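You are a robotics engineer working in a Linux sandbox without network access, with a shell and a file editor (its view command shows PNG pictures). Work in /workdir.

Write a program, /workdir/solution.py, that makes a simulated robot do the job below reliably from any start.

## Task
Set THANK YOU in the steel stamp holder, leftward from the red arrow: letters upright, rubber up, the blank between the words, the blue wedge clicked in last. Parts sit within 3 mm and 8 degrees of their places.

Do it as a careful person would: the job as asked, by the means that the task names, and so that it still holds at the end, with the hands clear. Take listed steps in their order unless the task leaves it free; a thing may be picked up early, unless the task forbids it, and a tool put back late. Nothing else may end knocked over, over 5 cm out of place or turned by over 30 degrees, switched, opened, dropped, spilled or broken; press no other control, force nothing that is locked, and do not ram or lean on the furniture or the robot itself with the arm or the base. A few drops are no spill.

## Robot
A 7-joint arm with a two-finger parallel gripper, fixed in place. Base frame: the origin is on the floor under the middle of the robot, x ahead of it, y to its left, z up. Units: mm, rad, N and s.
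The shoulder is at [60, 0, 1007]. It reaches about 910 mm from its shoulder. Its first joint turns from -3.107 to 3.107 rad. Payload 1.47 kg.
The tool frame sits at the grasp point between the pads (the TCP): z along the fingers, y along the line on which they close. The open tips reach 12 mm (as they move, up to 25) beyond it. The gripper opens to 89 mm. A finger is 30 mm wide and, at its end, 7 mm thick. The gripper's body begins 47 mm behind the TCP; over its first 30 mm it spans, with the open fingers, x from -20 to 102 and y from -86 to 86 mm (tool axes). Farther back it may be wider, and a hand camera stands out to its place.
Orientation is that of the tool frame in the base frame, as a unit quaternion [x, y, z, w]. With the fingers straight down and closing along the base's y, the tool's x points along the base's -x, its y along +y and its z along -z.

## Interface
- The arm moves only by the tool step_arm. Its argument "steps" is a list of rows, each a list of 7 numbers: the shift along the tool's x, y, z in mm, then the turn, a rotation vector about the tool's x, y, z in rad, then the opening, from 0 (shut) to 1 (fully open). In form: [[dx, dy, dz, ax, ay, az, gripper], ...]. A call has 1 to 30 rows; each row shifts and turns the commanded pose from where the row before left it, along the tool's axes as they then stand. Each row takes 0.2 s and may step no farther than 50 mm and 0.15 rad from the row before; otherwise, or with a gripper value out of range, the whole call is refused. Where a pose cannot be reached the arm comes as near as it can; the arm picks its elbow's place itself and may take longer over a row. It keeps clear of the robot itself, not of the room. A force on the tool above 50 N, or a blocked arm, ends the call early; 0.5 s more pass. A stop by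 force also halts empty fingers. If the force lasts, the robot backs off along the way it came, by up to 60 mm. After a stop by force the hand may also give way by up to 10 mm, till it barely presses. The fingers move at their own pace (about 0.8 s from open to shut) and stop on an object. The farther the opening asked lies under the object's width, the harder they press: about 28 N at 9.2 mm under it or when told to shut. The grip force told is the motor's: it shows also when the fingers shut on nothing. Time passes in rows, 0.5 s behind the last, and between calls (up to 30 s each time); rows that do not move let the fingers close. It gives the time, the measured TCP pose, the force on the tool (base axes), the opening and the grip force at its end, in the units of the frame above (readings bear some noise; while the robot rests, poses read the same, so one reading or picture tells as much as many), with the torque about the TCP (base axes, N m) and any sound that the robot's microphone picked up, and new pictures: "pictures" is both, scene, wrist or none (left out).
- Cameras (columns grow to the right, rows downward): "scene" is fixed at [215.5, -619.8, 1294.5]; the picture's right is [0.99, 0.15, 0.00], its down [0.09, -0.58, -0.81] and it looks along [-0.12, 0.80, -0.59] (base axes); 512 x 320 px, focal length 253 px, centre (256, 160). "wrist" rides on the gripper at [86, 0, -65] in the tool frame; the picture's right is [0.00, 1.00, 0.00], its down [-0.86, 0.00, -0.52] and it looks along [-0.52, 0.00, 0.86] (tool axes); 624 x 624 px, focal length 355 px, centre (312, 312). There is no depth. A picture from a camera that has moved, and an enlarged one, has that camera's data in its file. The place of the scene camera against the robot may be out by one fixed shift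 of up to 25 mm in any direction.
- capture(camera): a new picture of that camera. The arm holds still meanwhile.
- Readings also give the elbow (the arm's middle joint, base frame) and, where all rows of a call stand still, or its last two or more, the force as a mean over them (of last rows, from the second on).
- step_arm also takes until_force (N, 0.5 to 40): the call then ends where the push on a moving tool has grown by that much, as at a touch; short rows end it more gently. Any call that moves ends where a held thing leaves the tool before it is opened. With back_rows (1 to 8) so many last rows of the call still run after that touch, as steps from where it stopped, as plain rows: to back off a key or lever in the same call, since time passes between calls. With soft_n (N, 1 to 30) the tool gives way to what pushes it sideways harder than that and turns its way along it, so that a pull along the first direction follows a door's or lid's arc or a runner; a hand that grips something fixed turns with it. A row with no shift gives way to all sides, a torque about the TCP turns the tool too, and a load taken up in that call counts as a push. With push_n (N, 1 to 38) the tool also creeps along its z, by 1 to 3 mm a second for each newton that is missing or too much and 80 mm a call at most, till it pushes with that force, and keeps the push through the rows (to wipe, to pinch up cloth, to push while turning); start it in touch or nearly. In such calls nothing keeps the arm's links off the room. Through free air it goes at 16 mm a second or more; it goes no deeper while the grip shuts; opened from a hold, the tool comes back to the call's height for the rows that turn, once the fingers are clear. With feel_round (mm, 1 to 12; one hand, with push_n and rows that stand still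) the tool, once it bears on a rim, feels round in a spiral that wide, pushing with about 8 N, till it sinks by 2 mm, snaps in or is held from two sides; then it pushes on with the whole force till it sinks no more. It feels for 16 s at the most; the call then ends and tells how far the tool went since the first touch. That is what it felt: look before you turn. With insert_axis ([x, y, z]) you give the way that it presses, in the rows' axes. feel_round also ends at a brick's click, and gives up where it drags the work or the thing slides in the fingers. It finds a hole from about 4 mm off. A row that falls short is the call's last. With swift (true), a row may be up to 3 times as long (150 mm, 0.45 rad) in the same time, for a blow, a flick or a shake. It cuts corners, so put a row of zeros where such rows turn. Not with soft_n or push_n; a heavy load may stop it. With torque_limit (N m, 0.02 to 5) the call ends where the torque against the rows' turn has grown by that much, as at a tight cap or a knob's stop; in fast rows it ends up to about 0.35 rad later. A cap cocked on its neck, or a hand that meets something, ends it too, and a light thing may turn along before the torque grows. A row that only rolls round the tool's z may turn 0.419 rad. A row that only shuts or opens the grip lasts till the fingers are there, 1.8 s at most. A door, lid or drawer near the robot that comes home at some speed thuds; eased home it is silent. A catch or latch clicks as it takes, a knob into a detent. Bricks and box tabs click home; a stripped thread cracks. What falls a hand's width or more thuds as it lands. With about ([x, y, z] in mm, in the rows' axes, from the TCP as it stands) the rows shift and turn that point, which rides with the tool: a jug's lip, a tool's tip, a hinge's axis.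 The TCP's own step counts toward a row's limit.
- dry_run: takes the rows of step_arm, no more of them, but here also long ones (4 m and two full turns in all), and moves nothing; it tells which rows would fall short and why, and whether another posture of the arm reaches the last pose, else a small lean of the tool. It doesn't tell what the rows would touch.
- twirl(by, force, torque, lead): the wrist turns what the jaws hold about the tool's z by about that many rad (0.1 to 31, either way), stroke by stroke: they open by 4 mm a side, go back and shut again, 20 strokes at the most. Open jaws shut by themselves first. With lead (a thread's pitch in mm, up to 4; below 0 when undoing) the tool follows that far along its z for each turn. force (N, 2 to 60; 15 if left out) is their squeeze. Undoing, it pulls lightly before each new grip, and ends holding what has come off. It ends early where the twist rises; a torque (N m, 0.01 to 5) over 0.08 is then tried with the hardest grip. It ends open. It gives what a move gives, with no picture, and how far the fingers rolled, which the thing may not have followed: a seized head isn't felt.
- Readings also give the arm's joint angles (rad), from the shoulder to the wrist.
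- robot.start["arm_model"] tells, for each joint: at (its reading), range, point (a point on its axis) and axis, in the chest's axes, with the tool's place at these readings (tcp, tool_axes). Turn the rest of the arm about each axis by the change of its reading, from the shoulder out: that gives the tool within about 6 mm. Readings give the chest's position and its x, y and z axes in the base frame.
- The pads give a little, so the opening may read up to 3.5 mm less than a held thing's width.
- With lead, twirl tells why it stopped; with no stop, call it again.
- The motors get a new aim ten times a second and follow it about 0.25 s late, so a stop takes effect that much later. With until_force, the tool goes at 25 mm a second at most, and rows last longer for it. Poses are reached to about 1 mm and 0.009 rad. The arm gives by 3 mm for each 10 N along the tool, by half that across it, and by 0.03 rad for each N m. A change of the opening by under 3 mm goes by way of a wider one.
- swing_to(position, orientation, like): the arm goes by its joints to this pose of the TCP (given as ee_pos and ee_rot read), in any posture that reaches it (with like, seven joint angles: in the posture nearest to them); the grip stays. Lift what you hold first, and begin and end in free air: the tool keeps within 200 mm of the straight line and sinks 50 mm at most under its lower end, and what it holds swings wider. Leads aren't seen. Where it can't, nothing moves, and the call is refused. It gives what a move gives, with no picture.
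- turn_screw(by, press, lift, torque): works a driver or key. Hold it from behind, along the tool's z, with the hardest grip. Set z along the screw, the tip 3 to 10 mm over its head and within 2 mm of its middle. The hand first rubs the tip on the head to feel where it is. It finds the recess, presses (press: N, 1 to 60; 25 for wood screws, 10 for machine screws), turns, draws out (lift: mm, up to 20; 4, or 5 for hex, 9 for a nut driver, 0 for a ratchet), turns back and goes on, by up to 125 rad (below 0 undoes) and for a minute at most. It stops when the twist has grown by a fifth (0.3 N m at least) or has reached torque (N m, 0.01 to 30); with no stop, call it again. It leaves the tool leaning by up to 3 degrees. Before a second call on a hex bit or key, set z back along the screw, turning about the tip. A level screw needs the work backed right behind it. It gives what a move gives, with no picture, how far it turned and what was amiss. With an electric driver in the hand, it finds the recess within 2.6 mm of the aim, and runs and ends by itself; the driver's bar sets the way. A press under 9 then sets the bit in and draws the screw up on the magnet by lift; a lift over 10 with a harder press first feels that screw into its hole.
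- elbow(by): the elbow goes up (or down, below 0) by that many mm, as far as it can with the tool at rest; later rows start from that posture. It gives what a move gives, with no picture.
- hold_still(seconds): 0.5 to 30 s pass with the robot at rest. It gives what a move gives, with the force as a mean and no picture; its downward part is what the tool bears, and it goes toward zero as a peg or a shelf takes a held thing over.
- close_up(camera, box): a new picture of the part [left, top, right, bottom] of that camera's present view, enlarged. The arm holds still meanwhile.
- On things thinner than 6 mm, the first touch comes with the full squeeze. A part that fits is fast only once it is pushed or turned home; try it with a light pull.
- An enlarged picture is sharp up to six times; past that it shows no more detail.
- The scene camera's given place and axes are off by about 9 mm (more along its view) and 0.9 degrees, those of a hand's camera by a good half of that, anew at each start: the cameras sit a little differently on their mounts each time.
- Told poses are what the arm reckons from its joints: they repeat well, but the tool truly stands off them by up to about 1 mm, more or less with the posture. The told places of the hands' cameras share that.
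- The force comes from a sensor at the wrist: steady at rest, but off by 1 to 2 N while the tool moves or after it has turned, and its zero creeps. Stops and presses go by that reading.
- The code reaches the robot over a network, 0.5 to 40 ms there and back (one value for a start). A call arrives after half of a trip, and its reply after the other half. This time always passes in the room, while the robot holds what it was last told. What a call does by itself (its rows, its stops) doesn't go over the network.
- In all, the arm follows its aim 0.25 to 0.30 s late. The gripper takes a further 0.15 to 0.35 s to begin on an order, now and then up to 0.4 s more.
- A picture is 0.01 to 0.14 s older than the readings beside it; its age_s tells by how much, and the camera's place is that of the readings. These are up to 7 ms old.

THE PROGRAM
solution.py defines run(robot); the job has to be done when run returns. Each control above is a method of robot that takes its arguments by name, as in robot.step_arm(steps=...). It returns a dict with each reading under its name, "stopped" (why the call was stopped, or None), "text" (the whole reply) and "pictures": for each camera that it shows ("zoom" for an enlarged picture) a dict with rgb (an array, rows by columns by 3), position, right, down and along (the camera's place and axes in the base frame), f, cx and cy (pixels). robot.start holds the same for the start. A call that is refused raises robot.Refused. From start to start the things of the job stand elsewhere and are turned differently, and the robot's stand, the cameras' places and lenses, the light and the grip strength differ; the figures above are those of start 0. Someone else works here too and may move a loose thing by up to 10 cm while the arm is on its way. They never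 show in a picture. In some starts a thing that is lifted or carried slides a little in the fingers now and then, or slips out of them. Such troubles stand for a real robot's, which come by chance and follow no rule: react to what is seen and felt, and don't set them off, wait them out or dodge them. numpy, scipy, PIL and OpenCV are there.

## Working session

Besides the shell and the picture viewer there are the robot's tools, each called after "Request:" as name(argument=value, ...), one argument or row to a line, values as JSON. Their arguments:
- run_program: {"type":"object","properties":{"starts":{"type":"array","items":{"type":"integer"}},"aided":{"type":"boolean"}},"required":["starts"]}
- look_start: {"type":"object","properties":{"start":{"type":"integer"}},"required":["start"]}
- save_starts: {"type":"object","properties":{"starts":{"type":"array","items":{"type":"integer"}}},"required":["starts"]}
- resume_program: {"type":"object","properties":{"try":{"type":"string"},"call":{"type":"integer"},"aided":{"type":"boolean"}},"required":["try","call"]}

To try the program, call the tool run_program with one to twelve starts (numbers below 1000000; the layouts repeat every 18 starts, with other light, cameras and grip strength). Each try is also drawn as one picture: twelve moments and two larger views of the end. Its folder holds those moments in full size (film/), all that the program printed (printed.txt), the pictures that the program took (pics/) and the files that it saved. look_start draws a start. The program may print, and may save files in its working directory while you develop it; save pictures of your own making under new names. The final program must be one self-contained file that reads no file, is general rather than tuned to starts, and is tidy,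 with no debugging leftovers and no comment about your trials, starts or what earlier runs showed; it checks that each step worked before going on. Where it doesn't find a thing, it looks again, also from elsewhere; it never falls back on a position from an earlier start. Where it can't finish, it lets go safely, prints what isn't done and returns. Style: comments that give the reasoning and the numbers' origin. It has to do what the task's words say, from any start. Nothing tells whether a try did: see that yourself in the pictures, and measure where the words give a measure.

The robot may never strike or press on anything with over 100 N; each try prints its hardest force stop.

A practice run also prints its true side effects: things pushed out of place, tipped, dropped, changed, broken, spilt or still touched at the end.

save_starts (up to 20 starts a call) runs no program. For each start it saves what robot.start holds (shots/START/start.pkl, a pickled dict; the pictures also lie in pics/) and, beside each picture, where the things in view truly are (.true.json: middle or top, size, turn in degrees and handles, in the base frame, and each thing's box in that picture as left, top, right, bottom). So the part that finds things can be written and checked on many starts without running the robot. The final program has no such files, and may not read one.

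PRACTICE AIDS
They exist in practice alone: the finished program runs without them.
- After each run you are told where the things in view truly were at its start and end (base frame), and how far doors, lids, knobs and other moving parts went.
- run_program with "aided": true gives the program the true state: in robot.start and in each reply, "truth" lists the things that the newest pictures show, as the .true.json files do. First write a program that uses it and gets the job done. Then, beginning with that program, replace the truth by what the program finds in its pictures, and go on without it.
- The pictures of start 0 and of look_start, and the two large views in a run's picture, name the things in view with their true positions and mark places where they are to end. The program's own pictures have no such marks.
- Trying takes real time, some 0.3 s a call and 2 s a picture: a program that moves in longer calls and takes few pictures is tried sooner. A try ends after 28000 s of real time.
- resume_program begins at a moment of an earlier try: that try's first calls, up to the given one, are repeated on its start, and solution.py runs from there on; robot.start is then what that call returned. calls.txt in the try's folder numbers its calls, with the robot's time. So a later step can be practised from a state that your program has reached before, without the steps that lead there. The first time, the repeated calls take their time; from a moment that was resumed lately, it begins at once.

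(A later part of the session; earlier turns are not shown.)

```bash
cd /workdir && cat src/10_base.py src/70_job.py
```

```text
"""Set THANK YOU in the steel stamp holder and lock the row with the blue wedge.

The wrist camera finds the holder by its label and is calibrated on that label.  Parts are found in
pairs of close-ups: letters by their rubber faces, the blank, the wedge and fallen blocks as boxes
of known size.  Each part is looked at again just before it is taken.  One that lies, is hemmed in
or stands too far away is first stood on a free patch of the table, as is one that has to be pried
out of the rack.  It is then lowered into the slot, slid up to its neighbour and checked there.

Units: mm, rad, N.  Sizes of the things were measured in close-ups; the robot's are from its data
sheet where no other source is named.
"""
import copy
import itertools
import re
from contextlib import suppress
from dataclasses import dataclass, replace
from functools import cached_property, lru_cache

import cv2
import numpy as np
from scipy.optimize import least_squares
from scipy.spatial.transform import Rotation

# ---------------------------------------------------------------------------------- the things
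ROW = ["T", "H", "A", "N", "K", "blank", "Y", "O", "U", "wedge"]

# A part's axes: x along the row, y toward the letter's head, z toward the rubber.
LETTER_SIZE = np.array([18.0, 22.0, 34.0])      # 32 of wood, 1 of pink sheet, 1 of raised letter
SIZES = {"blank": np.array([18.0, 22.0, 32.0]), "wedge": np.array([14.0, 22.0, 36.0]),
         "holder": np.array([202.4, 58.0, 18.0]), "rack": np.array([250.0, 175.0, 14.0])}
TAPER = 0.18                                    # the wedge's lowest 8 mm narrow from 14 to 11.5
ROUNDING = 1.0                                  # radius of a part's edges

# The holder's frame lies on the table under the slot's middle: x toward the red arrow, y away from
# the label.  A part with these very axes stands upright as the label is read.
HOLDER_MIDDLE = np.array([0.0, -5.0, 9.0])
SLOT_END, SLOT_FLOOR, RIM = 89.4, 6.0, 18.0     # the slot is 178.8 by 22.8
END_PLAY = 2.8                                  # what the ten parts leave of its length
LABEL_Y = -22.9                                 # the label's middle line; it is 179 by 17

POCKET_FLOOR = 8.0


def arc(x, y, rx, ry, start, end):
    angles = np.radians(np.linspace(start, end, 17))
    return [(x + rx * np.cos(a), y + ry * np.sin(a)) for a in angles]


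# Letters as strokes in a unit square, for the rubber faces and for the label's words.
STROKES = {
    "A": [[(0, 0), (.5, 1), (1, 0)], [(.2, .3), (.8, .3)]],
    "D": [[(0, 0), *arc(.4, .5, .6, .5, -90, 90), (0, 1), (0, 0)]],
    "E": [[(1, 1), (0, 1), (0, 0), (1, 0)], [(0, .5), (.8, .5)]],
    "F": [[(1, 1), (0, 1), (0, 0)], [(0, .5), (.8, .5)]],
    "G": [[*arc(.53, .5, .53, .5, 40, 325), (1, .45), (.6, .45)]],
    "H": [[(0, 0), (0, 1)], [(1, 0), (1, 1)], [(0, .5), (1, .5)]],
    "I": [[(.5, 0), (.5, 1)]],
    "K": [[(0, 0), (0, 1)], [(.95, 1), (0, .39)], [(.35, .6), (1, 0)]],
    "L": [[(0, 1), (0, 0), (1, 0)]],
    "N": [[(0, 0), (0, 1), (1, 0), (1, 1)]],
    "O": [arc(.5, .5, .52, .5, 0, 180), arc(.5, .5, .52, .5, 180, 360)],
    "R": [[(0, 0), (0, 1), *arc(.6, .73, .35, .27, 90, -90), (0, .46)], [(.55, .46), (1, 0)]],
    "S": [arc(.5, .76, .46, .24, 20, 270) + arc(.5, .26, .5, .26, 90, -160)],
    "T": [[(0, 1), (1, 1)], [(.5, 1), (.5, 0)]],
    "U": [[(0, 1), *arc(.5, .3, .5, .3, 180, 360), (1, 1)]],
    "W": [[(0, 1), (.23, 0), (.5, 1), (.77, 0), (1, 1)]],
    "Y": [[(0, 1), (.5, .45), (1, 1)], [(.5, .45), (.5, 0)]],
}
STAMPS = "THANKYOUEFL"                          # the kit's letters; E, F and L are to be left alone

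# ---------------------------------------------------------------------------------- the robot
SHOULDER = np.array([60.0, 0.0, 1007.0])
FULL_OPENING = 89.0
TIP = 25.2              # fingertips beyond the TCP at openings up to 45 (felt on the table)
EYE = np.array([86.0, 0.0, -65.0])              # the wrist camera in the tool frame, and its axes
EYE_AXES = np.array([[0.0, -0.856, -0.517], [1.0, 0.0, 0.0], [0.0, -0.517, 0.856]])
PICTURE = 624           # the wrist picture's side, px
UP = np.array([0.0, 0.0, 1.0])


class GiveUp(Exception):
    """The job cannot be finished."""


class Setback(Exception):
    """A step failed; the job goes on from a fresh look."""


# ---------------------------------------------------------------------------------- geometry
def wrap(angle):
    return (angle + np.pi) % (2 * np.pi) - np.pi


def norm(v):
    return np.linalg.norm(v, axis=-1)


def turn(vector):
    return Rotation.from_rotvec(vector).as_matrix()


def turn_vector(matrix):
    return Rotation.from_matrix(matrix).as_rotvec()


def spin(angle):
    """Turn(s) about the vertical."""
    return turn(np.multiply.outer(angle, UP))


def bearing(v):
    return np.arctan2(v[..., 1], v[..., 0])


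def level(angle):
    return np.array([np.cos(angle), np.sin(angle), 0.0])


def grid(*axes):
    """All combinations of the axes' values, one to a row."""
    return np.stack(np.meshgrid(*axes, indexing="ij"), -1).reshape(-1, len(axes)).astype(float)


def sheet(xs, ys, z=0.0):
    """A level sheet of points, laid out as a picture with a row for each y."""
    x, y = np.meshgrid(xs, ys)
    return np.stack([x, y, np.full(x.shape, z)], -1)


@dataclass(frozen=True, eq=False)
class Pose:
    """A place and axes (as columns); or a stack of them."""
    p: np.ndarray
    R: np.ndarray

    def __matmul__(self, other):
        return Pose(self.p + (self.R @ other.p[..., None])[..., 0], self.R @ other.R)

    def __getitem__(self, index):
        return Pose(self.p[index], self.R[index])

    def __call__(self, points):
        """Points of this frame in the outer frame; a stack gives one set for each pose."""
        origin = self.p if self.p.ndim == 1 else self.p[:, None]
        return np.asarray(points, float) @ np.swapaxes(self.R, -1, -2) + origin

    @property
    def inverse(self):
        back = np.swapaxes(self.R, -1, -2)
        return Pose(-(back @ self.p[..., None])[..., 0], back)

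    def shifted(self, by):
        return Pose(self.p + by, self.R)


def flat_pose(x):
    """Pose(s) from x, y, z and a turn about the vertical."""
    x = np.asarray(x, float)
    return Pose(x[..., :3], spin(x[..., 3]))


def hand_axes(heading, pitch=0.0):
    """Fingers down, the camera's side toward the heading; a pitch above 0 raises that side."""
    return spin(heading) @ np.diag([1.0, -1.0, -1.0]) @ turn(np.multiply.outer(pitch, [0, 1, 0]))


def heading_of(axes):
    return bearing(axes[..., 1]) + np.pi / 2


def twist_of(tool):
    """How far the camera's side is turned from facing away from the robot."""
    return wrap(heading_of(tool.R) - bearing(tool.p - SHOULDER))


def lean_of(tool):
    return np.arccos(np.clip(-tool.R[..., 2, 2], -1, 1))


def in_reach(tool):
    """Whether the arm gets there with something to spare.

    By the arm's model the wrist lies 247 behind the TCP and 76 off the tool's axis, and at most 649
    from the shoulder.  The last joint ends where the camera's side faces the robot.
    """
    flange = tool.p - 247 * tool.R[..., 2] - SHOULDER
    along = (flange * tool.R[..., 2]).sum(-1)
    wrist = np.hypot(along, np.sqrt(norm(flange) ** 2 - along ** 2) - 76)
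    return (wrist < 634) & (norm(flange[..., :2]) > 235) & (abs(twist_of(tool)) < 2.5)


def hand_boxes(opening, stroke=0.0):
    """The hand as boxes in the tool frame (middles, half sizes), from its outline in pictures.

    The boxes take in the room that each finger sweeps as it shuts by the stroke.
    """
    w = opening / 2
    tip = np.interp(opening, [0, 35, 45, 62, 89], [TIP, TIP, 24.1, 21.3, 12.6])
    # (half width, outer y, rear z, front z) of a finger's plate, back, knuckle and outer link
    finger = [(16, w + 7.5, tip - 40, tip), (9, w + 14.5, tip - 45, tip - 14),
              (16, w + 17, -50, tip - 34), (8, w + 32, -70, tip - 44), (8, w + 54, -80, tip - 58)]
    spans = [[(-x, x), sorted((side * (w - stroke), side * y)), (rear, front)]
             for x, y, rear, front in finger for side in (1, -1)]
    spans += [[(-30, 30), (-53, 53), (-100, -45)],      # body
              [(-40, 40), (-50, 50), (-290, -100)],     # wrist
              [(-60, -30), (-20, 20), (-130, -76)],     # box on the hand's back
              [(72, 112), (-25, 25), (-110, -62)]]      # camera
    spans = np.array(spans, float)
    return spans.mean(2), (spans[..., 1] - spans[..., 0]) / 2


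CORNERS = grid([-1, 1], [-1, 1], [-1, 1])


def climb(score, start, spread, rounds=14, crowd=120):
    """Maximise a score that rates many guesses at once (cross-entropy method)."""
    rng = np.random.default_rng(0)
    best = mean = np.array(start, float)
    spread = np.array(spread, float)
    shape = np.eye(len(mean))
    for _ in range(rounds):
        steps = rng.multivariate_normal(np.zeros(len(mean)), shape, crowd)
        guesses = np.vstack([mean + steps * spread, mean, best])
        values = score(guesses)
        best, top = guesses[values.argmax()], values.max()
        elite = steps[np.argsort(-values[:crowd])[:crowd // 8]]
        mean = mean + elite.mean(0) * spread
        shape = 0.25 * shape + 0.75 * elite.T @ elite / len(elite)
    return best, top


def correlation(samples, pattern):
    a = samples - samples.mean(-1, keepdims=True)
    b = pattern - pattern.mean(-1, keepdims=True)
    return (a / (norm(a)[..., None] + 1e-6)) @ (b / norm(b)[..., None]).T


def blur(image, sigma):
    return cv2.GaussianBlur(image, (0, 0), sigma)


def above(tool, height):
    """The pose raised by this much, and drawn in toward the robot if it would leave its reach."""
    inward = -level(bearing(tool.p - SHOULDER))
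    poses = [tool.shifted(height * UP + by * inward) for by in (0, 20, 40)]
    return next((pose for pose in poses if in_reach(pose)), poses[0])


# ---------------------------------------------------------------------------------- the job
CARRY = 62.0            # a carried part's foot clears the tallest thing about, a wedge on the holder
RACK_SHARE = 1.5        # a part weighs 0.1 N; one that brings the rack along, 3 N or more
LOOK_RADIUS = 58.0      # what one pair of close-ups covers: all that an upright hand could touch


class Job:
    def __init__(self, robot):
        self.arm = Arm(robot)
        self.table = None
        self.held = None            # the part in the hand, with its pose in the tool frame
        self.just_seen = None       # the middle of the latest close-ups, while nothing was touched
        self.surveys = 0
        self.failures = 0           # setbacks since a move was last brought to its end

    # ------------------------------------------------------------------------------ looking
    def look_out(self, places, z):
        """Wide pictures straight down from those places (distance, azimuth) that the arm gets to."""
        for out, azimuth in places:
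            with suppress(Setback):
                # This pitch keeps the fingers out of the picture's far half.
                self.arm.fly(aimed(np.r_[(SHOULDER + out * level(azimuth))[:2], z], azimuth, 0.62))
                yield self.arm.picture()

    def find_holder(self):
        """Search all round for the label, at the height at which the hand began, and calibrate on it."""
        ahead, z = bearing(self.arm.tool.p - SHOULDER), self.arm.tool.p[2]
        for view in self.look_out(grid([470, 580, 420], ahead + np.array([0, 0.5, -0.5, 1, -1, 1.5, -1.5])), z + 120):
            rough = find_label(view, z - np.arange(170, 470, 10.0))
            holder = rough and self.calibrate_on(rough)
            if holder:
                return holder
        raise GiveUp("the holder was not found")

    def calibrate_on(self, holder):
        """Look at the label from many sides; None if the pictures disagree, as when it was moved."""
        azimuth = bearing(holder.p - SHOULDER)
        across = azimuth + wrap(2 * (bearing(holder.R[:, 1]) - azimuth)) / 2
        sightings = []
        for aside, pitch, slant in ((0, 0.45, 0.05), (0, 0, 0.4), (1.57, 0, 0.38), (1.57, 0.6, -0.25),
                                    (-1.2, 0.65, -0.3), (-1.57, 0, 0.38), (-1.57, -0.3, 0.65)):
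            eye = holder([0, LABEL_Y, RIM]) + 270 * (np.cos(slant) * UP + np.sin(slant) * level(across + aside))
            tool = aimed(eye, across + aside, pitch)
            if not in_reach(tool):
                continue
            with suppress(Setback):
                self.arm.fly(tool)
                view = self.arm.close_up(holder(grid([-115, 115], [LABEL_Y - 25, LABEL_Y + 25], [RIM])))
                seen = find_label(view, holder.p[2] + np.arange(-30, 31, 6.0))
                marks = label_marks(view, seen) if seen else []
                if len(marks) > 4:
                    sightings.append((view, marks))
        if len(sightings) < 4:
            return None
        mount, holder, error = calibrate(sightings, holder)
        DEBUG("CAL", len(sightings), mount.p, turn_vector(mount.R) * 1000, holder(HOLDER_MIDDLE), error)
        if error > 0.8:
            return None
        # Most of what lies beside the holder is bare table, which gives the camera's colour cast.
        beside = holder(grid(np.arange(-100, 101, 5), [-70, -50, 35, 50], [0]))
        colours = np.vstack([view.sample(view.rgb, beside) for view, _ in sightings])
        colours = colours[colours.min(1) > 30]
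        self.arm.mount, self.arm.white = mount, np.median(colours / colours[:, 1:2], 0)
        return holder

    def sight_holder(self, view):
        """Update the holder's pose from the picture, wherever it is in it; tells whether it was seen."""
        pose = refit_holder(view, self.table.holder)
        if not pose:
            rough = find_label(view, [self.table.z])
            if rough:
                middle = view.point(view.pixels(rough([0, LABEL_Y, RIM])), self.table.z + RIM)
                rough = rough.shifted(middle - rough([0, LABEL_Y, RIM]))
                pose = refit_holder(view, rough) or rough
        if pose:
            self.table.follow_holder(pose)
        return bool(pose)

    def survey(self):
        """Map the table afresh, each time from other places, and look closely at what is new on it."""
        table, out, aside = self.table, (480, 560, 440)[self.surveys % 3], (0, 0.2)[self.surveys % 2]
        self.surveys += 1
        azimuth = bearing(table.holder.p - SHOULDER) + aside
        views = list(self.look_out(grid([out], azimuth + np.linspace(0.9, -1.1, 5)), table.z + 440))
        if len(views) < 3:
            raise Setback("the table cannot be overlooked")
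        for view in sorted(views, key=lambda view: norm(view.eye.p - table.holder.p)):
            if self.sight_holder(view):
                break
        spots = table.chart(views)
        if self.surveys > 1:        # parts in the slot merge on the map
            spots = [table.place(name).pose.p * [1, 1, 0] + table.z * UP for name in ("A", "O")] + spots
        DEBUG("MAP", table, views, spots)
< truncated lines 342-412 >
...raise Setback(f"{part.name} is not where it was")

        # This look is from half as far as the pair from above, and from the very posture of the grasp.
        tool = move.tool.shifted(0.75 * (pose.p - part.pose.p))
        if arm.feel(tool, 5, stride=4):
            raise Setback(f"the hand met something on its way down to {part.name}")
        in_rack = self.table.rack and self.table.rack.gap(part.pose.p) < 0
        tare = arm.weigh() if in_rack else 0.0
        self.shut_on(part, move.width)
        grip = arm.tool.inverse @ part.pose.shifted(tool.p - move.tool.p)
        self.held = replace(part, pose=Pose(grip.p * [1, 0, 1], move.tool.R.T @ part.pose.R))
        if in_rack and not self.lift_off_rack(tare):
            self.pry(part)
            raise Setback(f"{part.name} was jammed in the rack")
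        if not in_rack and arm.feel(tool.shifted(15 * UP), 7, stride=3):
            self.release()
            raise Setback(f"{part.name} did not come up freely")
        self.table.parts.remove(part)
        arm.move(tool.shifted(CARRY * UP), stride=20)

    def shut_on(self, part, width):
        """Shut the fingers; they must stop at this width, within the 3.5 mm that the pads give."""
        arm, before = self.arm, self.arm.opening
        arm.set_opening(0)
        if abs(arm.opening - width) > 3.5:
            arm.set_opening(before)
            raise Setback(f"the fingers did not shut on {part.name} as they should")

    def lift_off_rack(self, tare):
        """Tells whether the held part comes up alone; if the rack comes too, it is set back and let go.

        It is weighed at several heights, as the pads may slide a good way before they bear the rack.
        """
        arm, start = self.arm, self.arm.aim
        for height in (10, 20, 30, 40):
            if arm.feel(start.shifted(height * UP), 14, stride=3) or arm.weigh() > tare + RACK_SHARE:
                arm.feel(start, 7)
                self.release()
                return False
            DEBUG("WEIGH", height, -arm.reply["wrist_force"][2] - tare, arm.tool.p - start.p, arm.opening)
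        return True

    def pry(self, part):
        """Draw out a letter that is jammed crosswise in its pocket, as a claw hammer draws a nail.

        The rack stands loose, so the fingertips' corners hold it down while the hand tips over them.
        Under all the pull that the pads can give, the letter yields by only 0.4 mm a minute.
        """
        arm = self.arm
        start, corner = prying_grasp(part, self.table)
        self.withdraw()
        arm.fly(above(start, 130))
        arm.set_opening(part.size[0] + 10)
        for _ in range(6):
            arm.move(start.shifted(40 * UP), stride=20)
            if arm.feel(start.shifted(UP), 5, stride=3) and norm(arm.tool.p - start.p) > 5:
                raise Setback(f"the hand met something on its way down to {part.name}")
            tare, torques = arm.weigh(), []
            self.shut_on(part, part.size[0])
            self.held = replace(part, pose=start.inverse @ part.pose)
            for step in [0.04] + [0.003] * 90:      # the first step brings the corners down on the rack
                torques.append(arm.tip_over(corner, -step * np.sign(corner[0])))
                if len(torques) % 5 == 0: DEBUG("PRY", len(torques), np.array(torques[-5:]), np.degrees(lean_of(arm.tool)), arm.reply["stopped"], arm.opening, arm.reply["grip_force"])
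                # A jammed letter resists with about 0.3 N m; single readings stray by 0.1.
                if lean_of(arm.tool) > PRY_STROKE or len(torques) > 8 and np.mean(torques[-4:]) < 0.07:
                    break
            if self.lift_off_rack(tare):
                self.table.parts.remove(part)
                return

    def carry(self, goal):
        """Move the held part there, level; a leaning hand turns by way of the upright."""
        arm = self.arm
        route = [goal]
        if max(lean_of(arm.aim), lean_of(goal)) > 0.3:
            middle = (arm.aim.p + goal.p) / 2 + 15 * UP
            heading = bearing(middle - SHOULDER) + (twist_of(arm.aim) + twist_of(goal)) / 2
            route.insert(0, above(Pose(middle, hand_axes(heading)), 0))
        if arm.can_pass(route):
            for pose in route:
                arm.move(pose, stride=30)
        else:
            arm.move(above(arm.aim, 70))
            arm.fly(above(goal, 70))
            arm.move(goal)
        if arm.opening < 8:
            raise Setback(f"{self.held.name} has slipped out of the hand")

    def release(self):
        self.held = None
        self.arm.set_opening(self.arm.opening + 10)

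    def withdraw(self):
        """Rise straight out from among the parts, then on to where the arm may swing, and open."""
        arm = self.arm
        low = self.table.z + 110 - arm.tool.p[2]
        if low > 0:
            arm.move(arm.aim.shifted(low * UP), stride=12)
        arm.grip = 1.0
        arm.move(above(arm.aim, max(self.table.z + 180 - arm.tool.p[2], 0)))

    def set_down(self, wished=None):
        """Stand the held part on bare table: as wished if the grip allows, else as upright as it does."""
        arm, table = self.arm, self.table

        def end():
            patches = table.free_patches(table.obstacles())
            if not patches:
                raise GiveUp(f"there is no room to set {self.held.name} down")
            goals = [pose for patch in patches for pose in resting_poses(self.held, patch)]
            goals.sort(key=lambda pose: norm(turn_vector(pose.R @ self.held.pose.R.T @ arm.tool.R.T)) / 4
                       + norm(pose.p - arm.tool.p) / 1000 - uprightness(self.held, pose))
            for goal in filter(None, [wished, *goals]):
                tool = goal @ self.held.pose.inverse
                if (in_reach(tool) and lean_of(tool) < 1.2 and abs(tool.R[2, 1]) < 0.1
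                        and clearance(tool[None], arm.opening, arm.opening + 10, table.obstacles(), table.z) > -1):
                    return tool
            return arm.tool.shifted(patches[0] - min(self.carried().corners(), key=UP.dot))

        self.carry(end().shifted(CARRY * UP))
        with suppress(Setback):     # it has to go down in any case
            self.look_in_hand()
        tool = end()
        if norm((tool.p - arm.tool.p)[:2]) > 10 or norm(turn_vector(tool.R.T @ arm.tool.R)) > 0.2:
            self.carry(tool.shifted(CARRY * UP))
        if not arm.feel(tool.shifted(6 * UP), 4, stride=4):
            arm.feel(tool.shifted(-20 * UP), 2.5, stride=0.6)
        part = self.carried()
        DEBUG("DOWN", arm.tool.p - tool.p)
        self.release()
        table.parts.append(part)
        self.withdraw()
        self.inspect(part.pose.p)

    def line_up(self, move):
        """Look at the label and the held part from one pose, so that the camera's errors cancel.

        Returns the tool's pose that has the part at its place.
        """
        arm, table, name = self.arm, self.table, move.part.name
        way_round = table.place(name).pose.inverse @ move.goal

        def home():
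            return table.place(name).pose @ way_round @ self.held.pose.inverse

        for _ in range(2):
            # From 165 mm the picture has 125 mm of label beside the part; these stretches hold enough marks.
            x = np.clip(table.holder.inverse(table.place(name).pose.p)[0], -35, 30)
            tool = home()
            ray = tool.R @ EYE_AXES @ [0, -0.34, 0.94]
            self.carry(Pose(table.holder([x, LABEL_Y - 6, RIM]) - 165 * ray - tool.R @ EYE, tool.R))
            pose = refit_holder(arm.close_up(table.holder(grid([x - 70, x + 70], [-34, -12], [RIM]))), table.holder)
            if pose:
                DEBUG("LABEL", table.holder.inverse(pose.p), np.degrees(bearing(pose.R[:, 0])))
                table.follow_holder(pose)
                self.look_in_hand()
                return home()
            azimuth = bearing(table.holder.p - SHOULDER)
            self.carry(aimed(table.holder.p + 300 * UP + 30 * level(azimuth), azimuth, 0.2))
            if not self.sight_holder(arm.picture()):
                break
        raise Setback("the holder is not where it was")

    def insert(self, move):
        arm, table, name = self.arm, self.table, move.part.name
        home = self.line_up(move)
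        room = clearance(home[None], move.width, move.width + 10, row_obstacles(name, table), table.z)
        DEBUG("ROOM", room)
        if room <= 0 or lean_of(home) > 0.5:
            raise Setback(f"{name} sits too badly in the hand to go into the slot")

        def at(along, across, up):
            return home.shifted(table.holder.R @ [along, across, up])

        # The part comes down 4 mm short of its neighbour; the wedge then goes to just off the end wall.
        depth, along = RIM - SLOT_FLOOR, -4.0
        arm.move(at(along, 0, 46), stride=20)
        if arm.feel(at(along, 0, depth + 7), 4, stride=3):
            raise Setback(f"{name} met something above the slot")
        if name == "wedge":
            along = 0.7
        # At 8 N a letter's edges lead it in from 1 mm off; the wedge has only the slot's 0.8 of play.
        for across in (0, -0.5, 0.5, -1, 1, -0.25, 0.25, -0.75, 0.75, -1.5, 1.5, 0, -2.2, 2.2):
            arm.move(at(along, across, depth + 4), stride=2)
            arm.feel(at(along, across, -7), 8, stride=0.8)
            DEBUG("ENTER", across, (arm.tool.p - home.p) @ table.holder.R, int(np.sign(arm.tool.R[:, 1] @ table.holder.R[:, 1])))
            if arm.latched or arm.tool.p[2] - home.p[2] < depth - 5:
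                break
        else:
            raise Setback(f"{name} did not find the slot")
        if name != "wedge":
            self.push_to_row(home, 2.5 if name == "U" else 1.2)
        table.parts.append(self.carried())
        self.release()
        if name == "wedge":
            self.press_wedge()
        self.withdraw()
        self.inspect(table.place(ROW[np.clip(ROW.index(name) - 1, 1, 7)]).pose.p)

    def push_to_row(self, home, beyond):
        """Lift the part off the slot's floor and push it to the row, by little more than it should need.

        The holder stands loose and slides at about 4 N.
        """
        arm, ahead = self.arm, self.table.holder.R[:, 0]
        arm.move(arm.aim.shifted(1.5 * UP))
        for force in (3, 4.5):      # the sensor's drift or the slot's wall may end the first push early
            arm.feel(arm.aim.shifted(((home.p - arm.aim.p) @ ahead + beyond) * ahead), force, stride=0.5)
            DEBUG("SLIDE", (arm.tool.p - home.p) @ self.table.holder.R, arm.reply["stopped"] is not None)
            if (home.p - arm.tool.p) @ ahead < 0.8:
                break

    def press_wedge(self):
        """Press on the wedge with the shut fingertips, as letting go of it can spring its catch.

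        The press is light at first.  The hand stands 9 mm outward, which keeps it off the U.
        """
        arm = self.arm
        top = self.table.place("wedge").pose([-9, 0, SIZES["wedge"][2] / 2])
        ready = Pose(top + (TIP + 11) * UP, hand_axes(heading_of(arm.aim.R)))
        arm.move(arm.aim.shifted((ready.p[2] + 3 - arm.aim.p[2]) * UP), stride=12)
        arm.set_opening(0)
        arm.move(ready)
        for force in (10, 18, 28):
            arm.feel(ready.shifted(-24 * UP), force, stride=0.85)
            DEBUG("PRESS", force, arm.tool.p - ready.p, arm.reply["wrist_force"])
            arm.move(ready, stride=3)
            if arm.latched:
                return
        raise Setback("the wedge did not click")

    def free_hand(self):
        """After a setback: set down what is still held, and get clear."""
        arm = self.arm
        if self.held and arm.opening > 8:
            foot = self.carried().corners()[:, 2].min()
            arm.move(arm.aim.shifted(max(self.table.z + CARRY - foot, 0) * UP), stride=10)
            self.set_down()
        else:
            self.held = None
            self.withdraw()

    def let_go(self):
        """On giving up: what cannot be set down properly is lowered until it rests on something."""
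        failures = (GiveUp, Setback, self.arm.robot.Refused)
        with suppress(*failures):
            self.free_hand()
        with suppress(*failures):
            if self.held:
                self.arm.feel(self.arm.aim.shifted((self.table.z - self.arm.aim.p[2]) * UP), 3)
                self.release()
                self.withdraw()

    # ------------------------------------------------------------------------------ the whole
    def undone(self):
        return [name for name in ROW
                if not (self.table and self.table.is_set(name)) or name == "wedge" and not self.arm.latched]

    def step(self):
        """One move that brings the first part that is not yet set nearer to its place."""
        table, name = self.table, self.undone()[0]
        part = table.part(name) or table.part("block")
        if not part:
            raise Setback(f"{name} is not found")
        if self.just_seen is None or norm((part.pose.p - self.just_seen)[:2]) > 12:
            self.inspect(part.pose.p)
            return
        # A move that has failed twice gives way to the next best.
        moves = list(itertools.islice(next_transfers(part, table), 1 + self.failures // 2))
        if not moves:
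            raise Setback(f"there is no way to get hold of {name}")
        move = moves[self.failures // 2 % len(moves)]
        DEBUG("MOVE", move.part.name, move.final, move.width, move.opening, np.degrees(np.arcsin(move.tool.R[2, 0])), (move.tool.inverse @ move.part.pose).p, move.goal.p)
        self.take(move)
        if move.final:
            self.insert(move)
        else:
            self.set_down(move.goal)
        self.failures = 0
        if self.undone() in ([], ["wedge"]):
            self.inspect(table.place("A").pose.p)       # the row's first half has been out of sight for a while

    def work(self):
        self.table = Table(self.find_holder())
        upset = True
        # Each of the ten parts needs a look and a move, or three of each if it is down; this allows twice that.
        for _ in range(120):
            try:
                if upset:
                    self.free_hand()
                    self.survey()
                    upset = False
                if not self.undone():
                    return
                self.step()
            except (Setback, self.arm.robot.Refused) as setback:
                print(f"Looking again: {setback}.")
                upset = True
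                self.failures += 1
                if self.failures > 7:
                    break
        raise GiveUp("too many steps failed")


def run(robot):
    job = Job(robot)
    try:
        job.work()
        print("THANK YOU is set and the wedge has clicked in.")
    except (GiveUp, Setback, robot.Refused) as reason:
        if job.table:
            job.let_go()
        print(f"Not finished: {reason}.  Not set: {', '.join(job.undone())}.")
```

```bash
cd /workdir && sed -n 85,175p src/70_job.py; cat runs/037_start112/calls.txt | cut -c1-200 | sed -n 1,140p
```

```text
    def survey(self):
        """Map the table afresh, each time from other places, and look closely at what is new on it."""
        table, out, aside = self.table, (480, 560, 440)[self.surveys % 3], (0, 0.2)[self.surveys % 2]
        self.surveys += 1
        azimuth = bearing(table.holder.p - SHOULDER) + aside
        views = list(self.look_out(grid([out], azimuth + np.linspace(0.9, -1.1, 5)), table.z + 440))
        if len(views) < 3:
            raise Setback("the table cannot be overlooked")
        for view in sorted(views, key=lambda view: norm(view.eye.p - table.holder.p)):
            if self.sight_holder(view):
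                break
        spots = table.chart(views)
        if self.surveys > 1:        # parts in the slot merge on the map
            spots = [table.place(name).pose.p * [1, 1, 0] + table.z * UP for name in ("A", "O")] + spots
        DEBUG("MAP", table, views, spots)
        for _ in range(20):
            # Once all is found, only what might be in the hand's way is still worth a look.
            wanted = [part for part in table.parts if part.name in ROW + ["block"] and not table.is_set(part.name)]
            lost = sum(not table.part(name) for name in ROW) - sum(part.name == "block" for part in wanted)
            spots = [p for p in spots if lost > 0 or any(part.gap(p) < 130 for part in wanted)]
            if not spots:
                break
            group = np.array([p for p in spots if norm(p - spots[0]) < 80])
            centre = (group.min(0) + group.max(0) + spots[0]) / 3
            with suppress(Setback):
                self.inspect(centre)
            spots = [p for p in spots[1:] if norm(p - centre) > LOOK_RADIUS - 8]

    def inspect(self, point):
        """Replace what is known around the point by what two close-ups, 170 mm apart, show there."""
        arm, table = self.arm, self.table
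        centre = np.r_[point[:2], table.z]
        azimuth, out = bearing(centre - SHOULDER), norm((centre - SHOULDER)[:2])
        # Away from the holder and the rack the hand stays above bottles and the like.
        height = np.interp(min(fixture.gap(centre) for fixture in table.fixtures), [130, 230], [290, 430])
        middle = np.r_[(SHOULDER + np.clip(out - 50, 350, 720) * level(azimuth))[:2], table.z + height]
        eyes = [middle + side * 85 * level(azimuth + np.pi / 2) for side in (1, -1)]
        ring = centre + np.array([(LOOK_RADIUS + 18) * level(angle) + z * UP
                                  for angle, z in grid(np.arange(12) * np.pi / 6, [0, 38])])
        views = []
        for eye in sorted(eyes, key=lambda eye: norm(eye - arm.tool.p)):
            arm.fly(above(aimed(eye, azimuth, np.interp(out, [330, 500, 850], [0.1, 0.33, 0.6])), 0))
            views.append(arm.close_up(ring))
        # Parts in the slot are measured against the label in the same pictures.
        holders = [pose for pose in (refit_holder(view, table.holder) for view in views) if pose]
        if holders:
            table.follow_holder(Pose(np.mean([pose.p for pose in holders], 0), holders[0].R))
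        found = find_parts(views, centre, LOOK_RADIUS, table)
        DEBUG("PAIR", views, centre, found, table)
        single = {part.name for part in found} & set(STAMPS)
        table.parts = found + [old for old in table.parts if norm((old.pose.p - centre)[:2]) > LOOK_RADIUS - 8
                               and old.name not in single and all(new.gap(old.pose.p) > 2 for new in found)]
        self.just_seen = centre
        if holders: DEBUG("ROW", len(holders), [(p.name, table.place(p.name).pose.inverse(p.pose.p)[:2].round(1)) for p in table.parts if p.name in ROW and table.fixtures[0].gap(p.pose.p) < 0])

    def carried(self):
        """The held part, with its pose in the room."""
        return replace(self.held, pose=self.arm.tool @ self.held.pose)

    def look_in_hand(self):
        arm, part = self.arm, self.carried()
        view = arm.close_up(part.corners(9))
        pose = refit_held(view, part)
        DEBUG("HAND", view, replace(part, pose=pose or part.pose), pose and [(pose.p - part.pose.p) @ arm.tool.R, np.degrees(turn_vector(pose.R @ part.pose.R.T) @ arm.tool.R)[1]], arm.opening)
        if not pose:
            raise Setback(f"{part.name} is not seen in the hand")
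        self.held = replace(part, pose=arm.tool.inverse @ pose)

    # ------------------------------------------------------------------------------ handling
    def take(self, move):
        arm, part = self.arm, move.part
        self.just_seen = None
        arm.fly(above(move.tool, 130))
        arm.grip = move.opening / FULL_OPENING
        arm.move(move.tool.shifted(55 * UP))

        # A last look, as the part may have been moved meanwhile.
        view = arm.close_up(part.corners(12))
        nearer = [other for other in self.table.parts
                  if norm(other.pose.p - view.eye.p) < norm(part.pose.p - view.eye.p)]
        judge = BoxJudge(view, part.name, part.pose.p, unhidden(view, nearer, part.pose.p),
                         self.table.cover(part.pose.p), "shaded wood")
        pose, _ = settle(judge, part.pose, [1.5, 1.5, 0], [0, 0, 0.05])
        DEBUG("GLANCE", view, replace(part, pose=pose), (pose.p - part.pose.p) @ arm.tool.R, np.degrees(turn_vector(pose.R @ part.pose.R.T)), judge.fill(pose), arm.opening)
        if judge.fill(pose, unseen=1) < 0.55 or norm(pose.p - part.pose.p) > 5:
            raise Setback(f"{part.name} is not where it was")

        # This look is from half as far as the pair from above, and from the very posture of the grasp.
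        tool = move.tool.shifted(0.75 * (pose.p - part.pose.p))
        if arm.feel(tool, 5, stride=4):
1 3.2 s swing_to
2 3.2 s capture
3 5.3 s swing_to
4 5.3 s close_up
5 7.0 s swing_to
6 7.1 s close_up
7 9.7 s swing_to
8 9.7 s close_up
9 11.4 s swing_to
10 11.4 s close_up
11 16.8 s swing_to
12 16.8 s close_up
13 18.7 s swing_to
14 18.7 s close_up
15 20.1 s swing_to
16 20.1 s close_up
17 21.0 s step_arm
18 23.4 s swing_to
19 23.4 s capture
20 24.7 s swing_to
21 24.7 s capture
22 26.9 s swing_to
23 26.9 s capture
24 28.2 s swing_to
25 28.2 s capture
26 29.6 s swing_to
27 29.6 s capture
28 32.8 s swing_to
29 32.9 s close_up
30 35.4 s swing_to
31 35.4 s close_up
32 37.3 s swing_to
33 37.4 s close_up
34 39.0 s swing_to
35 39.0 s close_up
36 42.5 s swing_to
37 42.5 s close_up
38 45.0 s swing_to
39 45.1 s close_up
40 47.3 s swing_to
41 47.3 s close_up
42 49.7 s swing_to
43 49.7 s close_up
44 53.9 s swing_to
45 53.9 s close_up
46 55.5 s swing_to
47 55.5 s close_up
48 58.2 s swing_to
49 58.2 s close_up
50 59.6 s swing_to
51 59.7 s close_up
52 63.6 s swing_to
53 63.6 s close_up
54 65.7 s swing_to
55 65.7 s close_up
56 68.1 s swing_to
57 68.1 s close_up
58 70.6 s swing_to
59 70.6 s close_up
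60 74.0 s swing_to
61 74.0 s close_up
62 75.5 s swing_to
63 75.5 s close_up
64 77.8 s swing_to
65 77.8 s close_up
66 79.6 s swing_to
67 79.6 s close_up
68 83.1 s swing_to
69 84.2 s step_arm
70 84.3 s close_up
71 87.7 s step_arm
72 89.3 s step_arm
73 90.8 s step_arm
74 92.2 s step_arm
75 92.2 s dry_run
76 95.2 s step_arm
77 98.2 s step_arm
78 98.2 s close_up
79 101.9 s step_arm
80 105.4 s step_arm
81 106.7 s step_arm
82 108.7 s step_arm
83 110.2 s step_arm
84 112.5 s swing_to
85 112.5 s close_up
86 114.9 s swing_to
87 114.9 s close_up
88 117.1 s swing_to
89 118.7 s step_arm
90 118.8 s close_up
91 122.2 s step_arm
92 123.8 s step_arm
93 125.3 s step_arm
94 126.7 s step_arm
95 126.7 s dry_run
96 129.7 s step_arm
97 129.7 s close_up
98 129.7 s close_up
99 131.1 s step_arm
100 132.1 s step_arm
101 133.1 s step_arm
102 134.6 s step_arm
103 137.4 s swing_to
104 137.4 s capture
105 139.5 s swing_to
106 139.5 s capture
107 141.0 s swing_to
108 141.0 s capture
109 143.2 s swing_to
110 143.2 s capture
111 144.6 s swing_to
112 144.6 s capture
113 148.1 s swing_to
114 148.1 s close_up
115 149.6 s swing_to
116 149.6 s close_up
117 153.8 s swing_to
118 153.8 s close_up
119 156.2 s swing_to
120 156.2 s close_up
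121 158.1 s swing_to
122 158.2 s close_up
123 160.0 s swing_to
124 160.0 s close_up
125 164.4 s swing_to
126 164.4 s close_up
127 165.9 s swing_to
128 165.9 s close_up
129 168.7 s swing_to
130 168.7 s close_up
131 171.0 s swing_to
132 171.1 s close_up
133 176.3 s swing_to
134 176.3 s close_up
135 178.6 s swing_to
136 178.7 s close_up
137 181.8 s step_arm
138 183.6 s swing_to
139 183.6 s capture
140 184.9 s swing_to
```

```bash
cd /workdir && cat src/50_plan.py src/45_table.py
```

```text
# ---------------------------------------------------------------------------------- planning
MARGIN = 1.5            # room to keep beyond the hand's boxes, which are 1 mm too large themselves
PRY_STROKE = 0.3        # how far the hand tips to pry a letter out of its pocket


@dataclass(frozen=True, eq=False)
class Transfer:
    """One move of a part: the tool's pose as it takes the part, and where the part is to end."""
    part: Thing
    tool: Pose
    width: float
    opening: float
    goal: Pose
    final: bool


def clearance(tools, width, opening, things, table_z):
    """For each tool pose, the least room between the hand and anything else (separating axes)."""
    middles, halves = hand_boxes(opening, stroke=(opening - width) / 2 + 1)
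    down = tools.R[:, 2]
    room = tools.p[:, 2] + (down @ middles.T - abs(down) @ halves.T).min(1) - table_z
    for thing in things:
        near = np.flatnonzero((room > 0) & (thing.gap(tools.p) < 160))
        box = tools[near].inverse @ thing.pose
        own = np.swapaxes(box.R, 1, 2)
        axes = np.concatenate([np.broadcast_to(np.eye(3), own.shape), own, *(np.cross(a, own) for a in np.eye(3))], 1)
        axes = axes / (norm(axes)[..., None] + 1e-6)
        gaps = (abs(axes @ box.p[..., None] - axes @ middles.T) - abs(axes) @ halves.T
                - (abs(axes @ box.R) @ thing.size / 2)[..., None])
        room[near] = np.minimum(room[near], gaps.max(1).min(1))
    return room


def grasps(part, table):
    """All free ways to take the part, as (axis gripped, opening, tool poses, their merits)."""
    found, foot = [], part.corners()[:, 2].min()
    for axis in np.flatnonzero(abs(part.pose.R[2]) < 0.6):
        closing = part.pose.R[:, axis]
        # At this offset the part stands 3 mm proud of the 30 mm pads, to meet its neighbour first.
        offset = 18 - part.size[0] / 2
        side, pitch, shift, height = grid([-1, 1], np.radians([-35, -28, -14, 0, 14, 28, 40, 50, 56, 62]),
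                                          offset * np.array([-1.4, -1, -0.5, 0, 0.5, 1, 1.4]),
                                          [2.5, 6, 11, 17, 20.5]).T
        heading = bearing(closing) + side * np.pi / 2
        roll = turn(np.arcsin(closing[2]) * level(bearing(closing) - np.pi / 2))
        axes = roll @ hand_axes(heading, pitch)
        rise = foot + height + 16 * abs(np.sin(pitch)) - part.pose.p[2]
        tips = part.pose.p + spin(heading)[..., 0] * shift[:, None] + np.outer(rise, roll[:, 2])
        tools = Pose(tips - TIP * axes[..., 2], axes)

        face = np.roll(grid([0], *[np.linspace(-0.46, 0.46, 12)] * 2), axis, 1) * part.size
        on_pad = (tools.inverse @ part.pose)(face)
        hold = ((abs(on_pad[..., 0]) < 15) & (on_pad[..., 2] < TIP)).mean(1) * part.size.prod() / part.size[axis]
        usable = (hold > 105) & in_reach(tools)
        tools, merit = tools[usable], (np.minimum(hold, 240) / 60 - 3 * abs(pitch))[usable]
        for play in (12, 6):
            room = clearance(tools, part.size[axis], part.size[axis] + play, table.obstacles(part), table.z)
            free = room > MARGIN
            if free.any():
                found.append((axis, part.size[axis] + play, tools[free],
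                              (merit + 0.4 * np.minimum(room, play / 2))[free]))
    return found


def transfers(part, ways, goals, table, final=False):
    """For each goal that some grasp serves, the best such move; best first."""
    things, rated = table.obstacles(part), []
    if final:
        things = row_obstacles(part.name, table, part)
    for goal in goals:
        options = []
        for axis, opening, tools, merit in ways:
            ends = goal @ part.pose.inverse @ tools
            # Only a grip across the slot centres the part as finely as the slot's play asks.
            fit = in_reach(ends) & (abs(ends.R[:, 2, 1]) < 0.05)
            fit &= (lean_of(ends) < 0.3) & (axis == 1) if final else lean_of(ends) < 1.1
            fit[fit] = clearance(ends[fit], part.size[axis], part.size[axis] + 10, things, table.z) > MARGIN
            if fit.any():
                worth = np.where(fit, merit - 0.3 * abs(twist_of(ends)) - 3 * lean_of(ends) ** 2, -np.inf)
                tool = tools[worth.argmax()]
                options.append((worth.max(), Transfer(part, tool, part.size[axis], opening, goal, final)))
        rated += sorted(options, key=lambda option: -option[0])[:1]
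    return [move for _, move in sorted(rated, key=lambda option: -option[0])]


def prying_grasp(part, table):
    """An upright grasp with the fingertips on the rack, and the tips' corner over which the hand can tip.

    It tips toward a wall that pinches the letter, so that this cannot tip along.  The corner is 26
    from the letter's middle; the rack reaches 29 or more beyond any pocket's.
    """
    top = np.r_[part.pose.p[:2], table.z + SIZES["rack"][2]]
    things = [thing for thing in table.obstacles(part) if thing is not table.rack]
    options = []
    for side, way in grid([1, -1], [1, -1]):
        heading, corner = bearing(part.pose.R[:, 0]) + side * np.pi / 2, np.array([-15 * way, 0, TIP])
        pivot, axes = top - 26 * way * level(heading), hand_axes(heading, way * np.linspace(0, PRY_STROKE, 6))
        tools = Pose(pivot - axes @ corner, axes)
        if in_reach(tools).all() and clearance(tools, part.size[0], part.size[0] + 10, things, table.z).min() > 0:
            options.append((table.rack.gap(pivot) + 10 * abs(twist_of(tools[0])), tools[0], corner))
    if not options:
        raise Setback(f"there is no room to pry {part.name} out")
    return min(options, key=lambda option: option[0])[1:]


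def row_obstacles(name, table, part=None):
    """What the hand must miss at this part's place; the parts before it will be pushed up tight."""
    before = ROW[:ROW.index(name)]
    return [thing for thing in table.obstacles(part) if thing.name not in before] + [table.place(n) for n in before]


def uprightness(part, pose=None):
    """1 for standing, 0 for lying, -1 for upside down."""
    up = (pose or part.pose).R[2, 2]
    return round(abs(up) if part.name == "blank" else up)


def resting_poses(part, patch):
    rests = [np.eye(3)] + [turn(np.pi / 2 * normal) for normal in NORMALS if not normal[2]] + [turn([np.pi, 0, 0])]
    return [Pose(patch + abs(rest[2]) @ part.size / 2 * UP, spin(yaw) @ rest)
            for rest in rests for yaw in np.radians(np.arange(0, 360, 30))]


def advance(part, table):
    """Moves that get the part into its place or, if it is down, nearer to standing."""
    ways = grasps(part, table)
    if uprightness(part) == 1:
        if part.name in ROW:
            yield from transfers(part, ways, table.place(part.name).twins(), table, final=True)
        return
    for patch in table.free_patches(table.obstacles(part)):
        goals = [pose for pose in resting_poses(part, patch) if uprightness(part, pose) > uprightness(part)]
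        yield from transfers(part, ways, goals, table)


def clear_away(part, table):
    """Moves that set the part down on a free patch, no less upright than it is."""
    ways = grasps(part, table)
    for patch in table.free_patches(table.obstacles()):
        goals = [pose for pose in resting_poses(part, patch) if uprightness(part, pose) >= uprightness(part)]
        yield from transfers(part, ways, goals, table)


def next_transfers(part, table):
    """Moves to try in turn: what is in the slot too soon, out of it; the part ahead; the part to a
    patch from which it goes ahead; a neighbour out of the way."""
    without = copy.copy(table)
    without.parts = [other for other in table.parts if other is not part]
    done = list(itertools.takewhile(table.is_set, ROW))
    for other in sorted(without.parts, key=lambda other: table.holder.inverse(other.pose.p)[0]):
        if other.name not in done and table.fixtures[0].gap(other.pose.p) < 0:
            yield from clear_away(other, table)
    yield from advance(part, table)
    for move in clear_away(part, table):
        if any(advance(replace(part, pose=move.goal), without)):
            yield move
    for other in sorted(without.parts, key=lambda other: (table.is_set(other.name), norm(other.pose.p - part.pose.p))):
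        if other.name in ROW + ["block"] and norm(other.pose.p - part.pose.p) < 70:
            yield from clear_away(other, table)


# ---------------------------------------------------------------------------------- the table
class Table:
    """What is known of the table: a map made from wide pictures, and the things found on it."""
    STEP = 2.0

    def __init__(self, holder):
        self.holder, self.z = holder, holder.p[2]
        self.rack, self.room, self.parts = None, None, []
        span = np.arange(-720, 721, self.STEP)
        self.ground = sheet(holder.p[0] + span, holder.p[1] + span, self.z)

    def chart(self, views):
        """Map the rack and the bare room, forget parts that are gone, and list spots worth a look."""
        def agreed(images, height):
            """The least that the images show at this height, where they look down by 40 degrees or more."""
            points, layers = self.ground + height * UP, []
            for view, image in zip(views, images):
                values = view.sample(np.dstack([image, view.open]).astype(np.float32), points)
                steep = norm(points - view.eye.p) < 1.55 * (view.eye.p[2] - self.z)
                layers.append(np.where(steep & (values[..., 1] > 0.99), values[..., 0], np.nan))
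            return np.nan_to_num(np.fmin.reduce(layers))

        self.rack = self.find_rack(agreed([view.colours["rack"] for view in views], SIZES["rack"][2]))
        bare = agreed([view.colours["plain"] * view.smooth for view in views], 0) > 0.5
        self.room = self.STEP * cv2.distanceTransform(bare.astype(np.uint8), cv2.DIST_L2, 5)
        images = [self.small_things(view) for view in views]
        solid = np.max([agreed(images, height) for height in (12, 26, 40)], 0)
        strength = blur(solid.astype(np.float32), 4.5 / self.STEP)
        self.parts = [part for part in self.parts if self.read(strength, part.pose.p) > 0.35]
        spots = [p for p in peaks(solid, self.ground, 0.35)
                 if 220 < norm((p - SHOULDER)[:2]) < 900 and all(part.gap(p) > 4 for part in self.parts)]
        # The likeliest spots lie near the holder or the rack, with these or bare table around them.
        away = np.min([fixture.gap(self.ground) for fixture in self.fixtures], 0).astype(np.float32)
        tidy = blur((bare | (away < 5)).astype(np.float32), 35 / self.STEP)
        promise = np.minimum(strength, 0.7) + np.minimum(tidy, 0.6) - np.maximum(away, 120) / 400
        return sorted(spots, key=lambda p: -self.read(promise, p))

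    def read(self, layer, points):
        return lookup(layer, (points - self.ground[0, 0])[..., :2] / self.STEP)

    def small_things(self, view):
        """Where the picture has a part's colour; the floor and cardboard have it too, but are wider."""
        off_rack = ~view.outline(self.rack.corners(3)) if self.rack else True
        coloured = (view.colours["plain"] * view.open < 0.5) & off_rack
        scale = view.f / (view.eye.p[2] - self.z)
        wide = cv2.dilate(cv2.erode(cv2.medianBlur(coloured.astype(np.uint8), 7), disc(35 * scale)), disc(39 * scale))
        # From afar a letter's wood and rubber blend into the rack's colour.
        colour = sum(view.colours[name] for name in ("wood", "rubber", "blue")) + view.colours["rack"] * off_rack
        return colour * (1 - wide * view.open)

    def find_rack(self, brown):
        half = SIZES["rack"] / 2
        vote = blur(brown.astype(np.float32), 1.5)
        inside = grid(np.linspace(-0.9, 0.9, 12), np.linspace(-0.9, 0.9, 9), [0]) * half
        border = np.vstack([grid(np.linspace(-1, 1, 30), [-1, 1], [0]), grid([-1, 1], np.linspace(-1, 1, 20), [0])])

        def share(x, points):
            return self.read(vote, flat_pose(np.insert(x, 2, self.z, -1))(points)).mean(-1)

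        def score(x):
            return 2 * share(x, inside) + share(x, border * (half - 3)) - share(x, border * (half + 3))

        middle = self.ground.reshape(-1, 3)[blur(vote, 50 / self.STEP).argmax()]
        guesses = grid(*(m + np.arange(-32, 33, 8) for m in middle[:2]), np.radians(np.arange(0, 180, 4)))
        x, rating = climb(score, guesses[score(guesses).argmax()], [5, 5, 0.04])
        DEBUG("rack", x, rating)
        return Thing("rack", flat_pose(np.insert(x, 2, self.z + half[2]))) if rating > 1.3 else None

    @property
    def fixtures(self):
        holder = Thing("holder", Pose(self.holder(HOLDER_MIDDLE), self.holder.R))
        return [holder, self.rack] if self.rack else [holder]

    def follow_holder(self, pose):
        """Note the holder's new pose; what stands in it has gone along."""
        change, box = pose @ self.holder.inverse, self.fixtures[0]
        self.parts = [replace(part, pose=change @ part.pose) if box.gap(part.pose.p) < 0 else part
                      for part in self.parts]
        self.holder = pose

    def obstacles(self, part=None):
        return self.fixtures + [other for other in self.parts if other is not part]

    def supports(self, point):
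        """The levels (of a part's foot, of what hides the foot) that are possible at this place."""
        levels, gaps = [], [fixture.gap(point) for fixture in self.fixtures]
        for fixture, gap, floor in zip(self.fixtures, gaps, (SLOT_FLOOR, POCKET_FLOOR)):
            if gap < 0:
                levels += [(floor, fixture.size[2]), (fixture.size[2], 0)]
        if min(gaps) > -5:
            levels.append((0, -5))
        return [(self.z + floor, self.z + cover) for floor, cover in levels]

    def cover(self, point):
        """The level below which a part at this place may be out of sight."""
        return max(cover for _, cover in self.supports(point))

    def free_patches(self, things):
        """Up to three bare places for a part, clear of these things, where the arm turns most freely."""
        points, room = self.ground[::10, ::10].reshape(-1, 3), self.room[::10, ::10].ravel()
        room = np.min([room, *(thing.gap(points) for thing in things)], 0)
        out = norm((points - SHOULDER)[:, :2])
        merit = np.minimum(room, 100) - 0.3 * abs(out - 500) - 0.1 * norm(points - self.holder.p)
        merit[(room < 35) | (out < 330) | (out > 670)] = -np.inf
        patches = []
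        while len(patches) < 3 and merit.max() > -np.inf:
            patches.append(points[merit.argmax()])
            merit[norm(points - patches[-1]) < 70] = -np.inf
        return patches

    def place(self, name):
        """A part at its place: the row is packed against the arrow's end, the wedge against the other."""
        size = SIZES.get(name, LETTER_SIZE)
        x = size[0] / 2 - SLOT_END if name == "wedge" else SLOT_END - size[0] * (ROW.index(name) + 0.5)
        return Thing(name, Pose(self.holder([x, 0, SLOT_FLOOR + size[2] / 2]), self.holder.R))

    def part(self, name):
        """The part of that name; of several, the nearest to its place."""
        place = self.place(name).pose.p if name in ROW else self.holder.p
        return min((part for part in self.parts if part.name == name),
                   key=lambda part: norm(part.pose.p - place), default=None)

    def offset(self, name):
        """Where the part was last seen, from its place and in the holder's axes."""
        return self.place(name).pose.inverse(self.part(name).pose.p)

    def is_set(self, name):
        """Whether it is within the task's 3 mm and 8 degrees; the U must also leave the wedge room."""
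        if name not in ROW or not self.part(name):
            return False
        if name == "U" and not self.is_set("wedge") and END_PLAY + self.offset(name)[0] < 1:
            return False
        return norm(self.offset(name)) < 3 and any(
            norm(turn_vector(self.holder.R.T @ pose.R)) < np.radians(8) for pose in self.part(name).twins())
```

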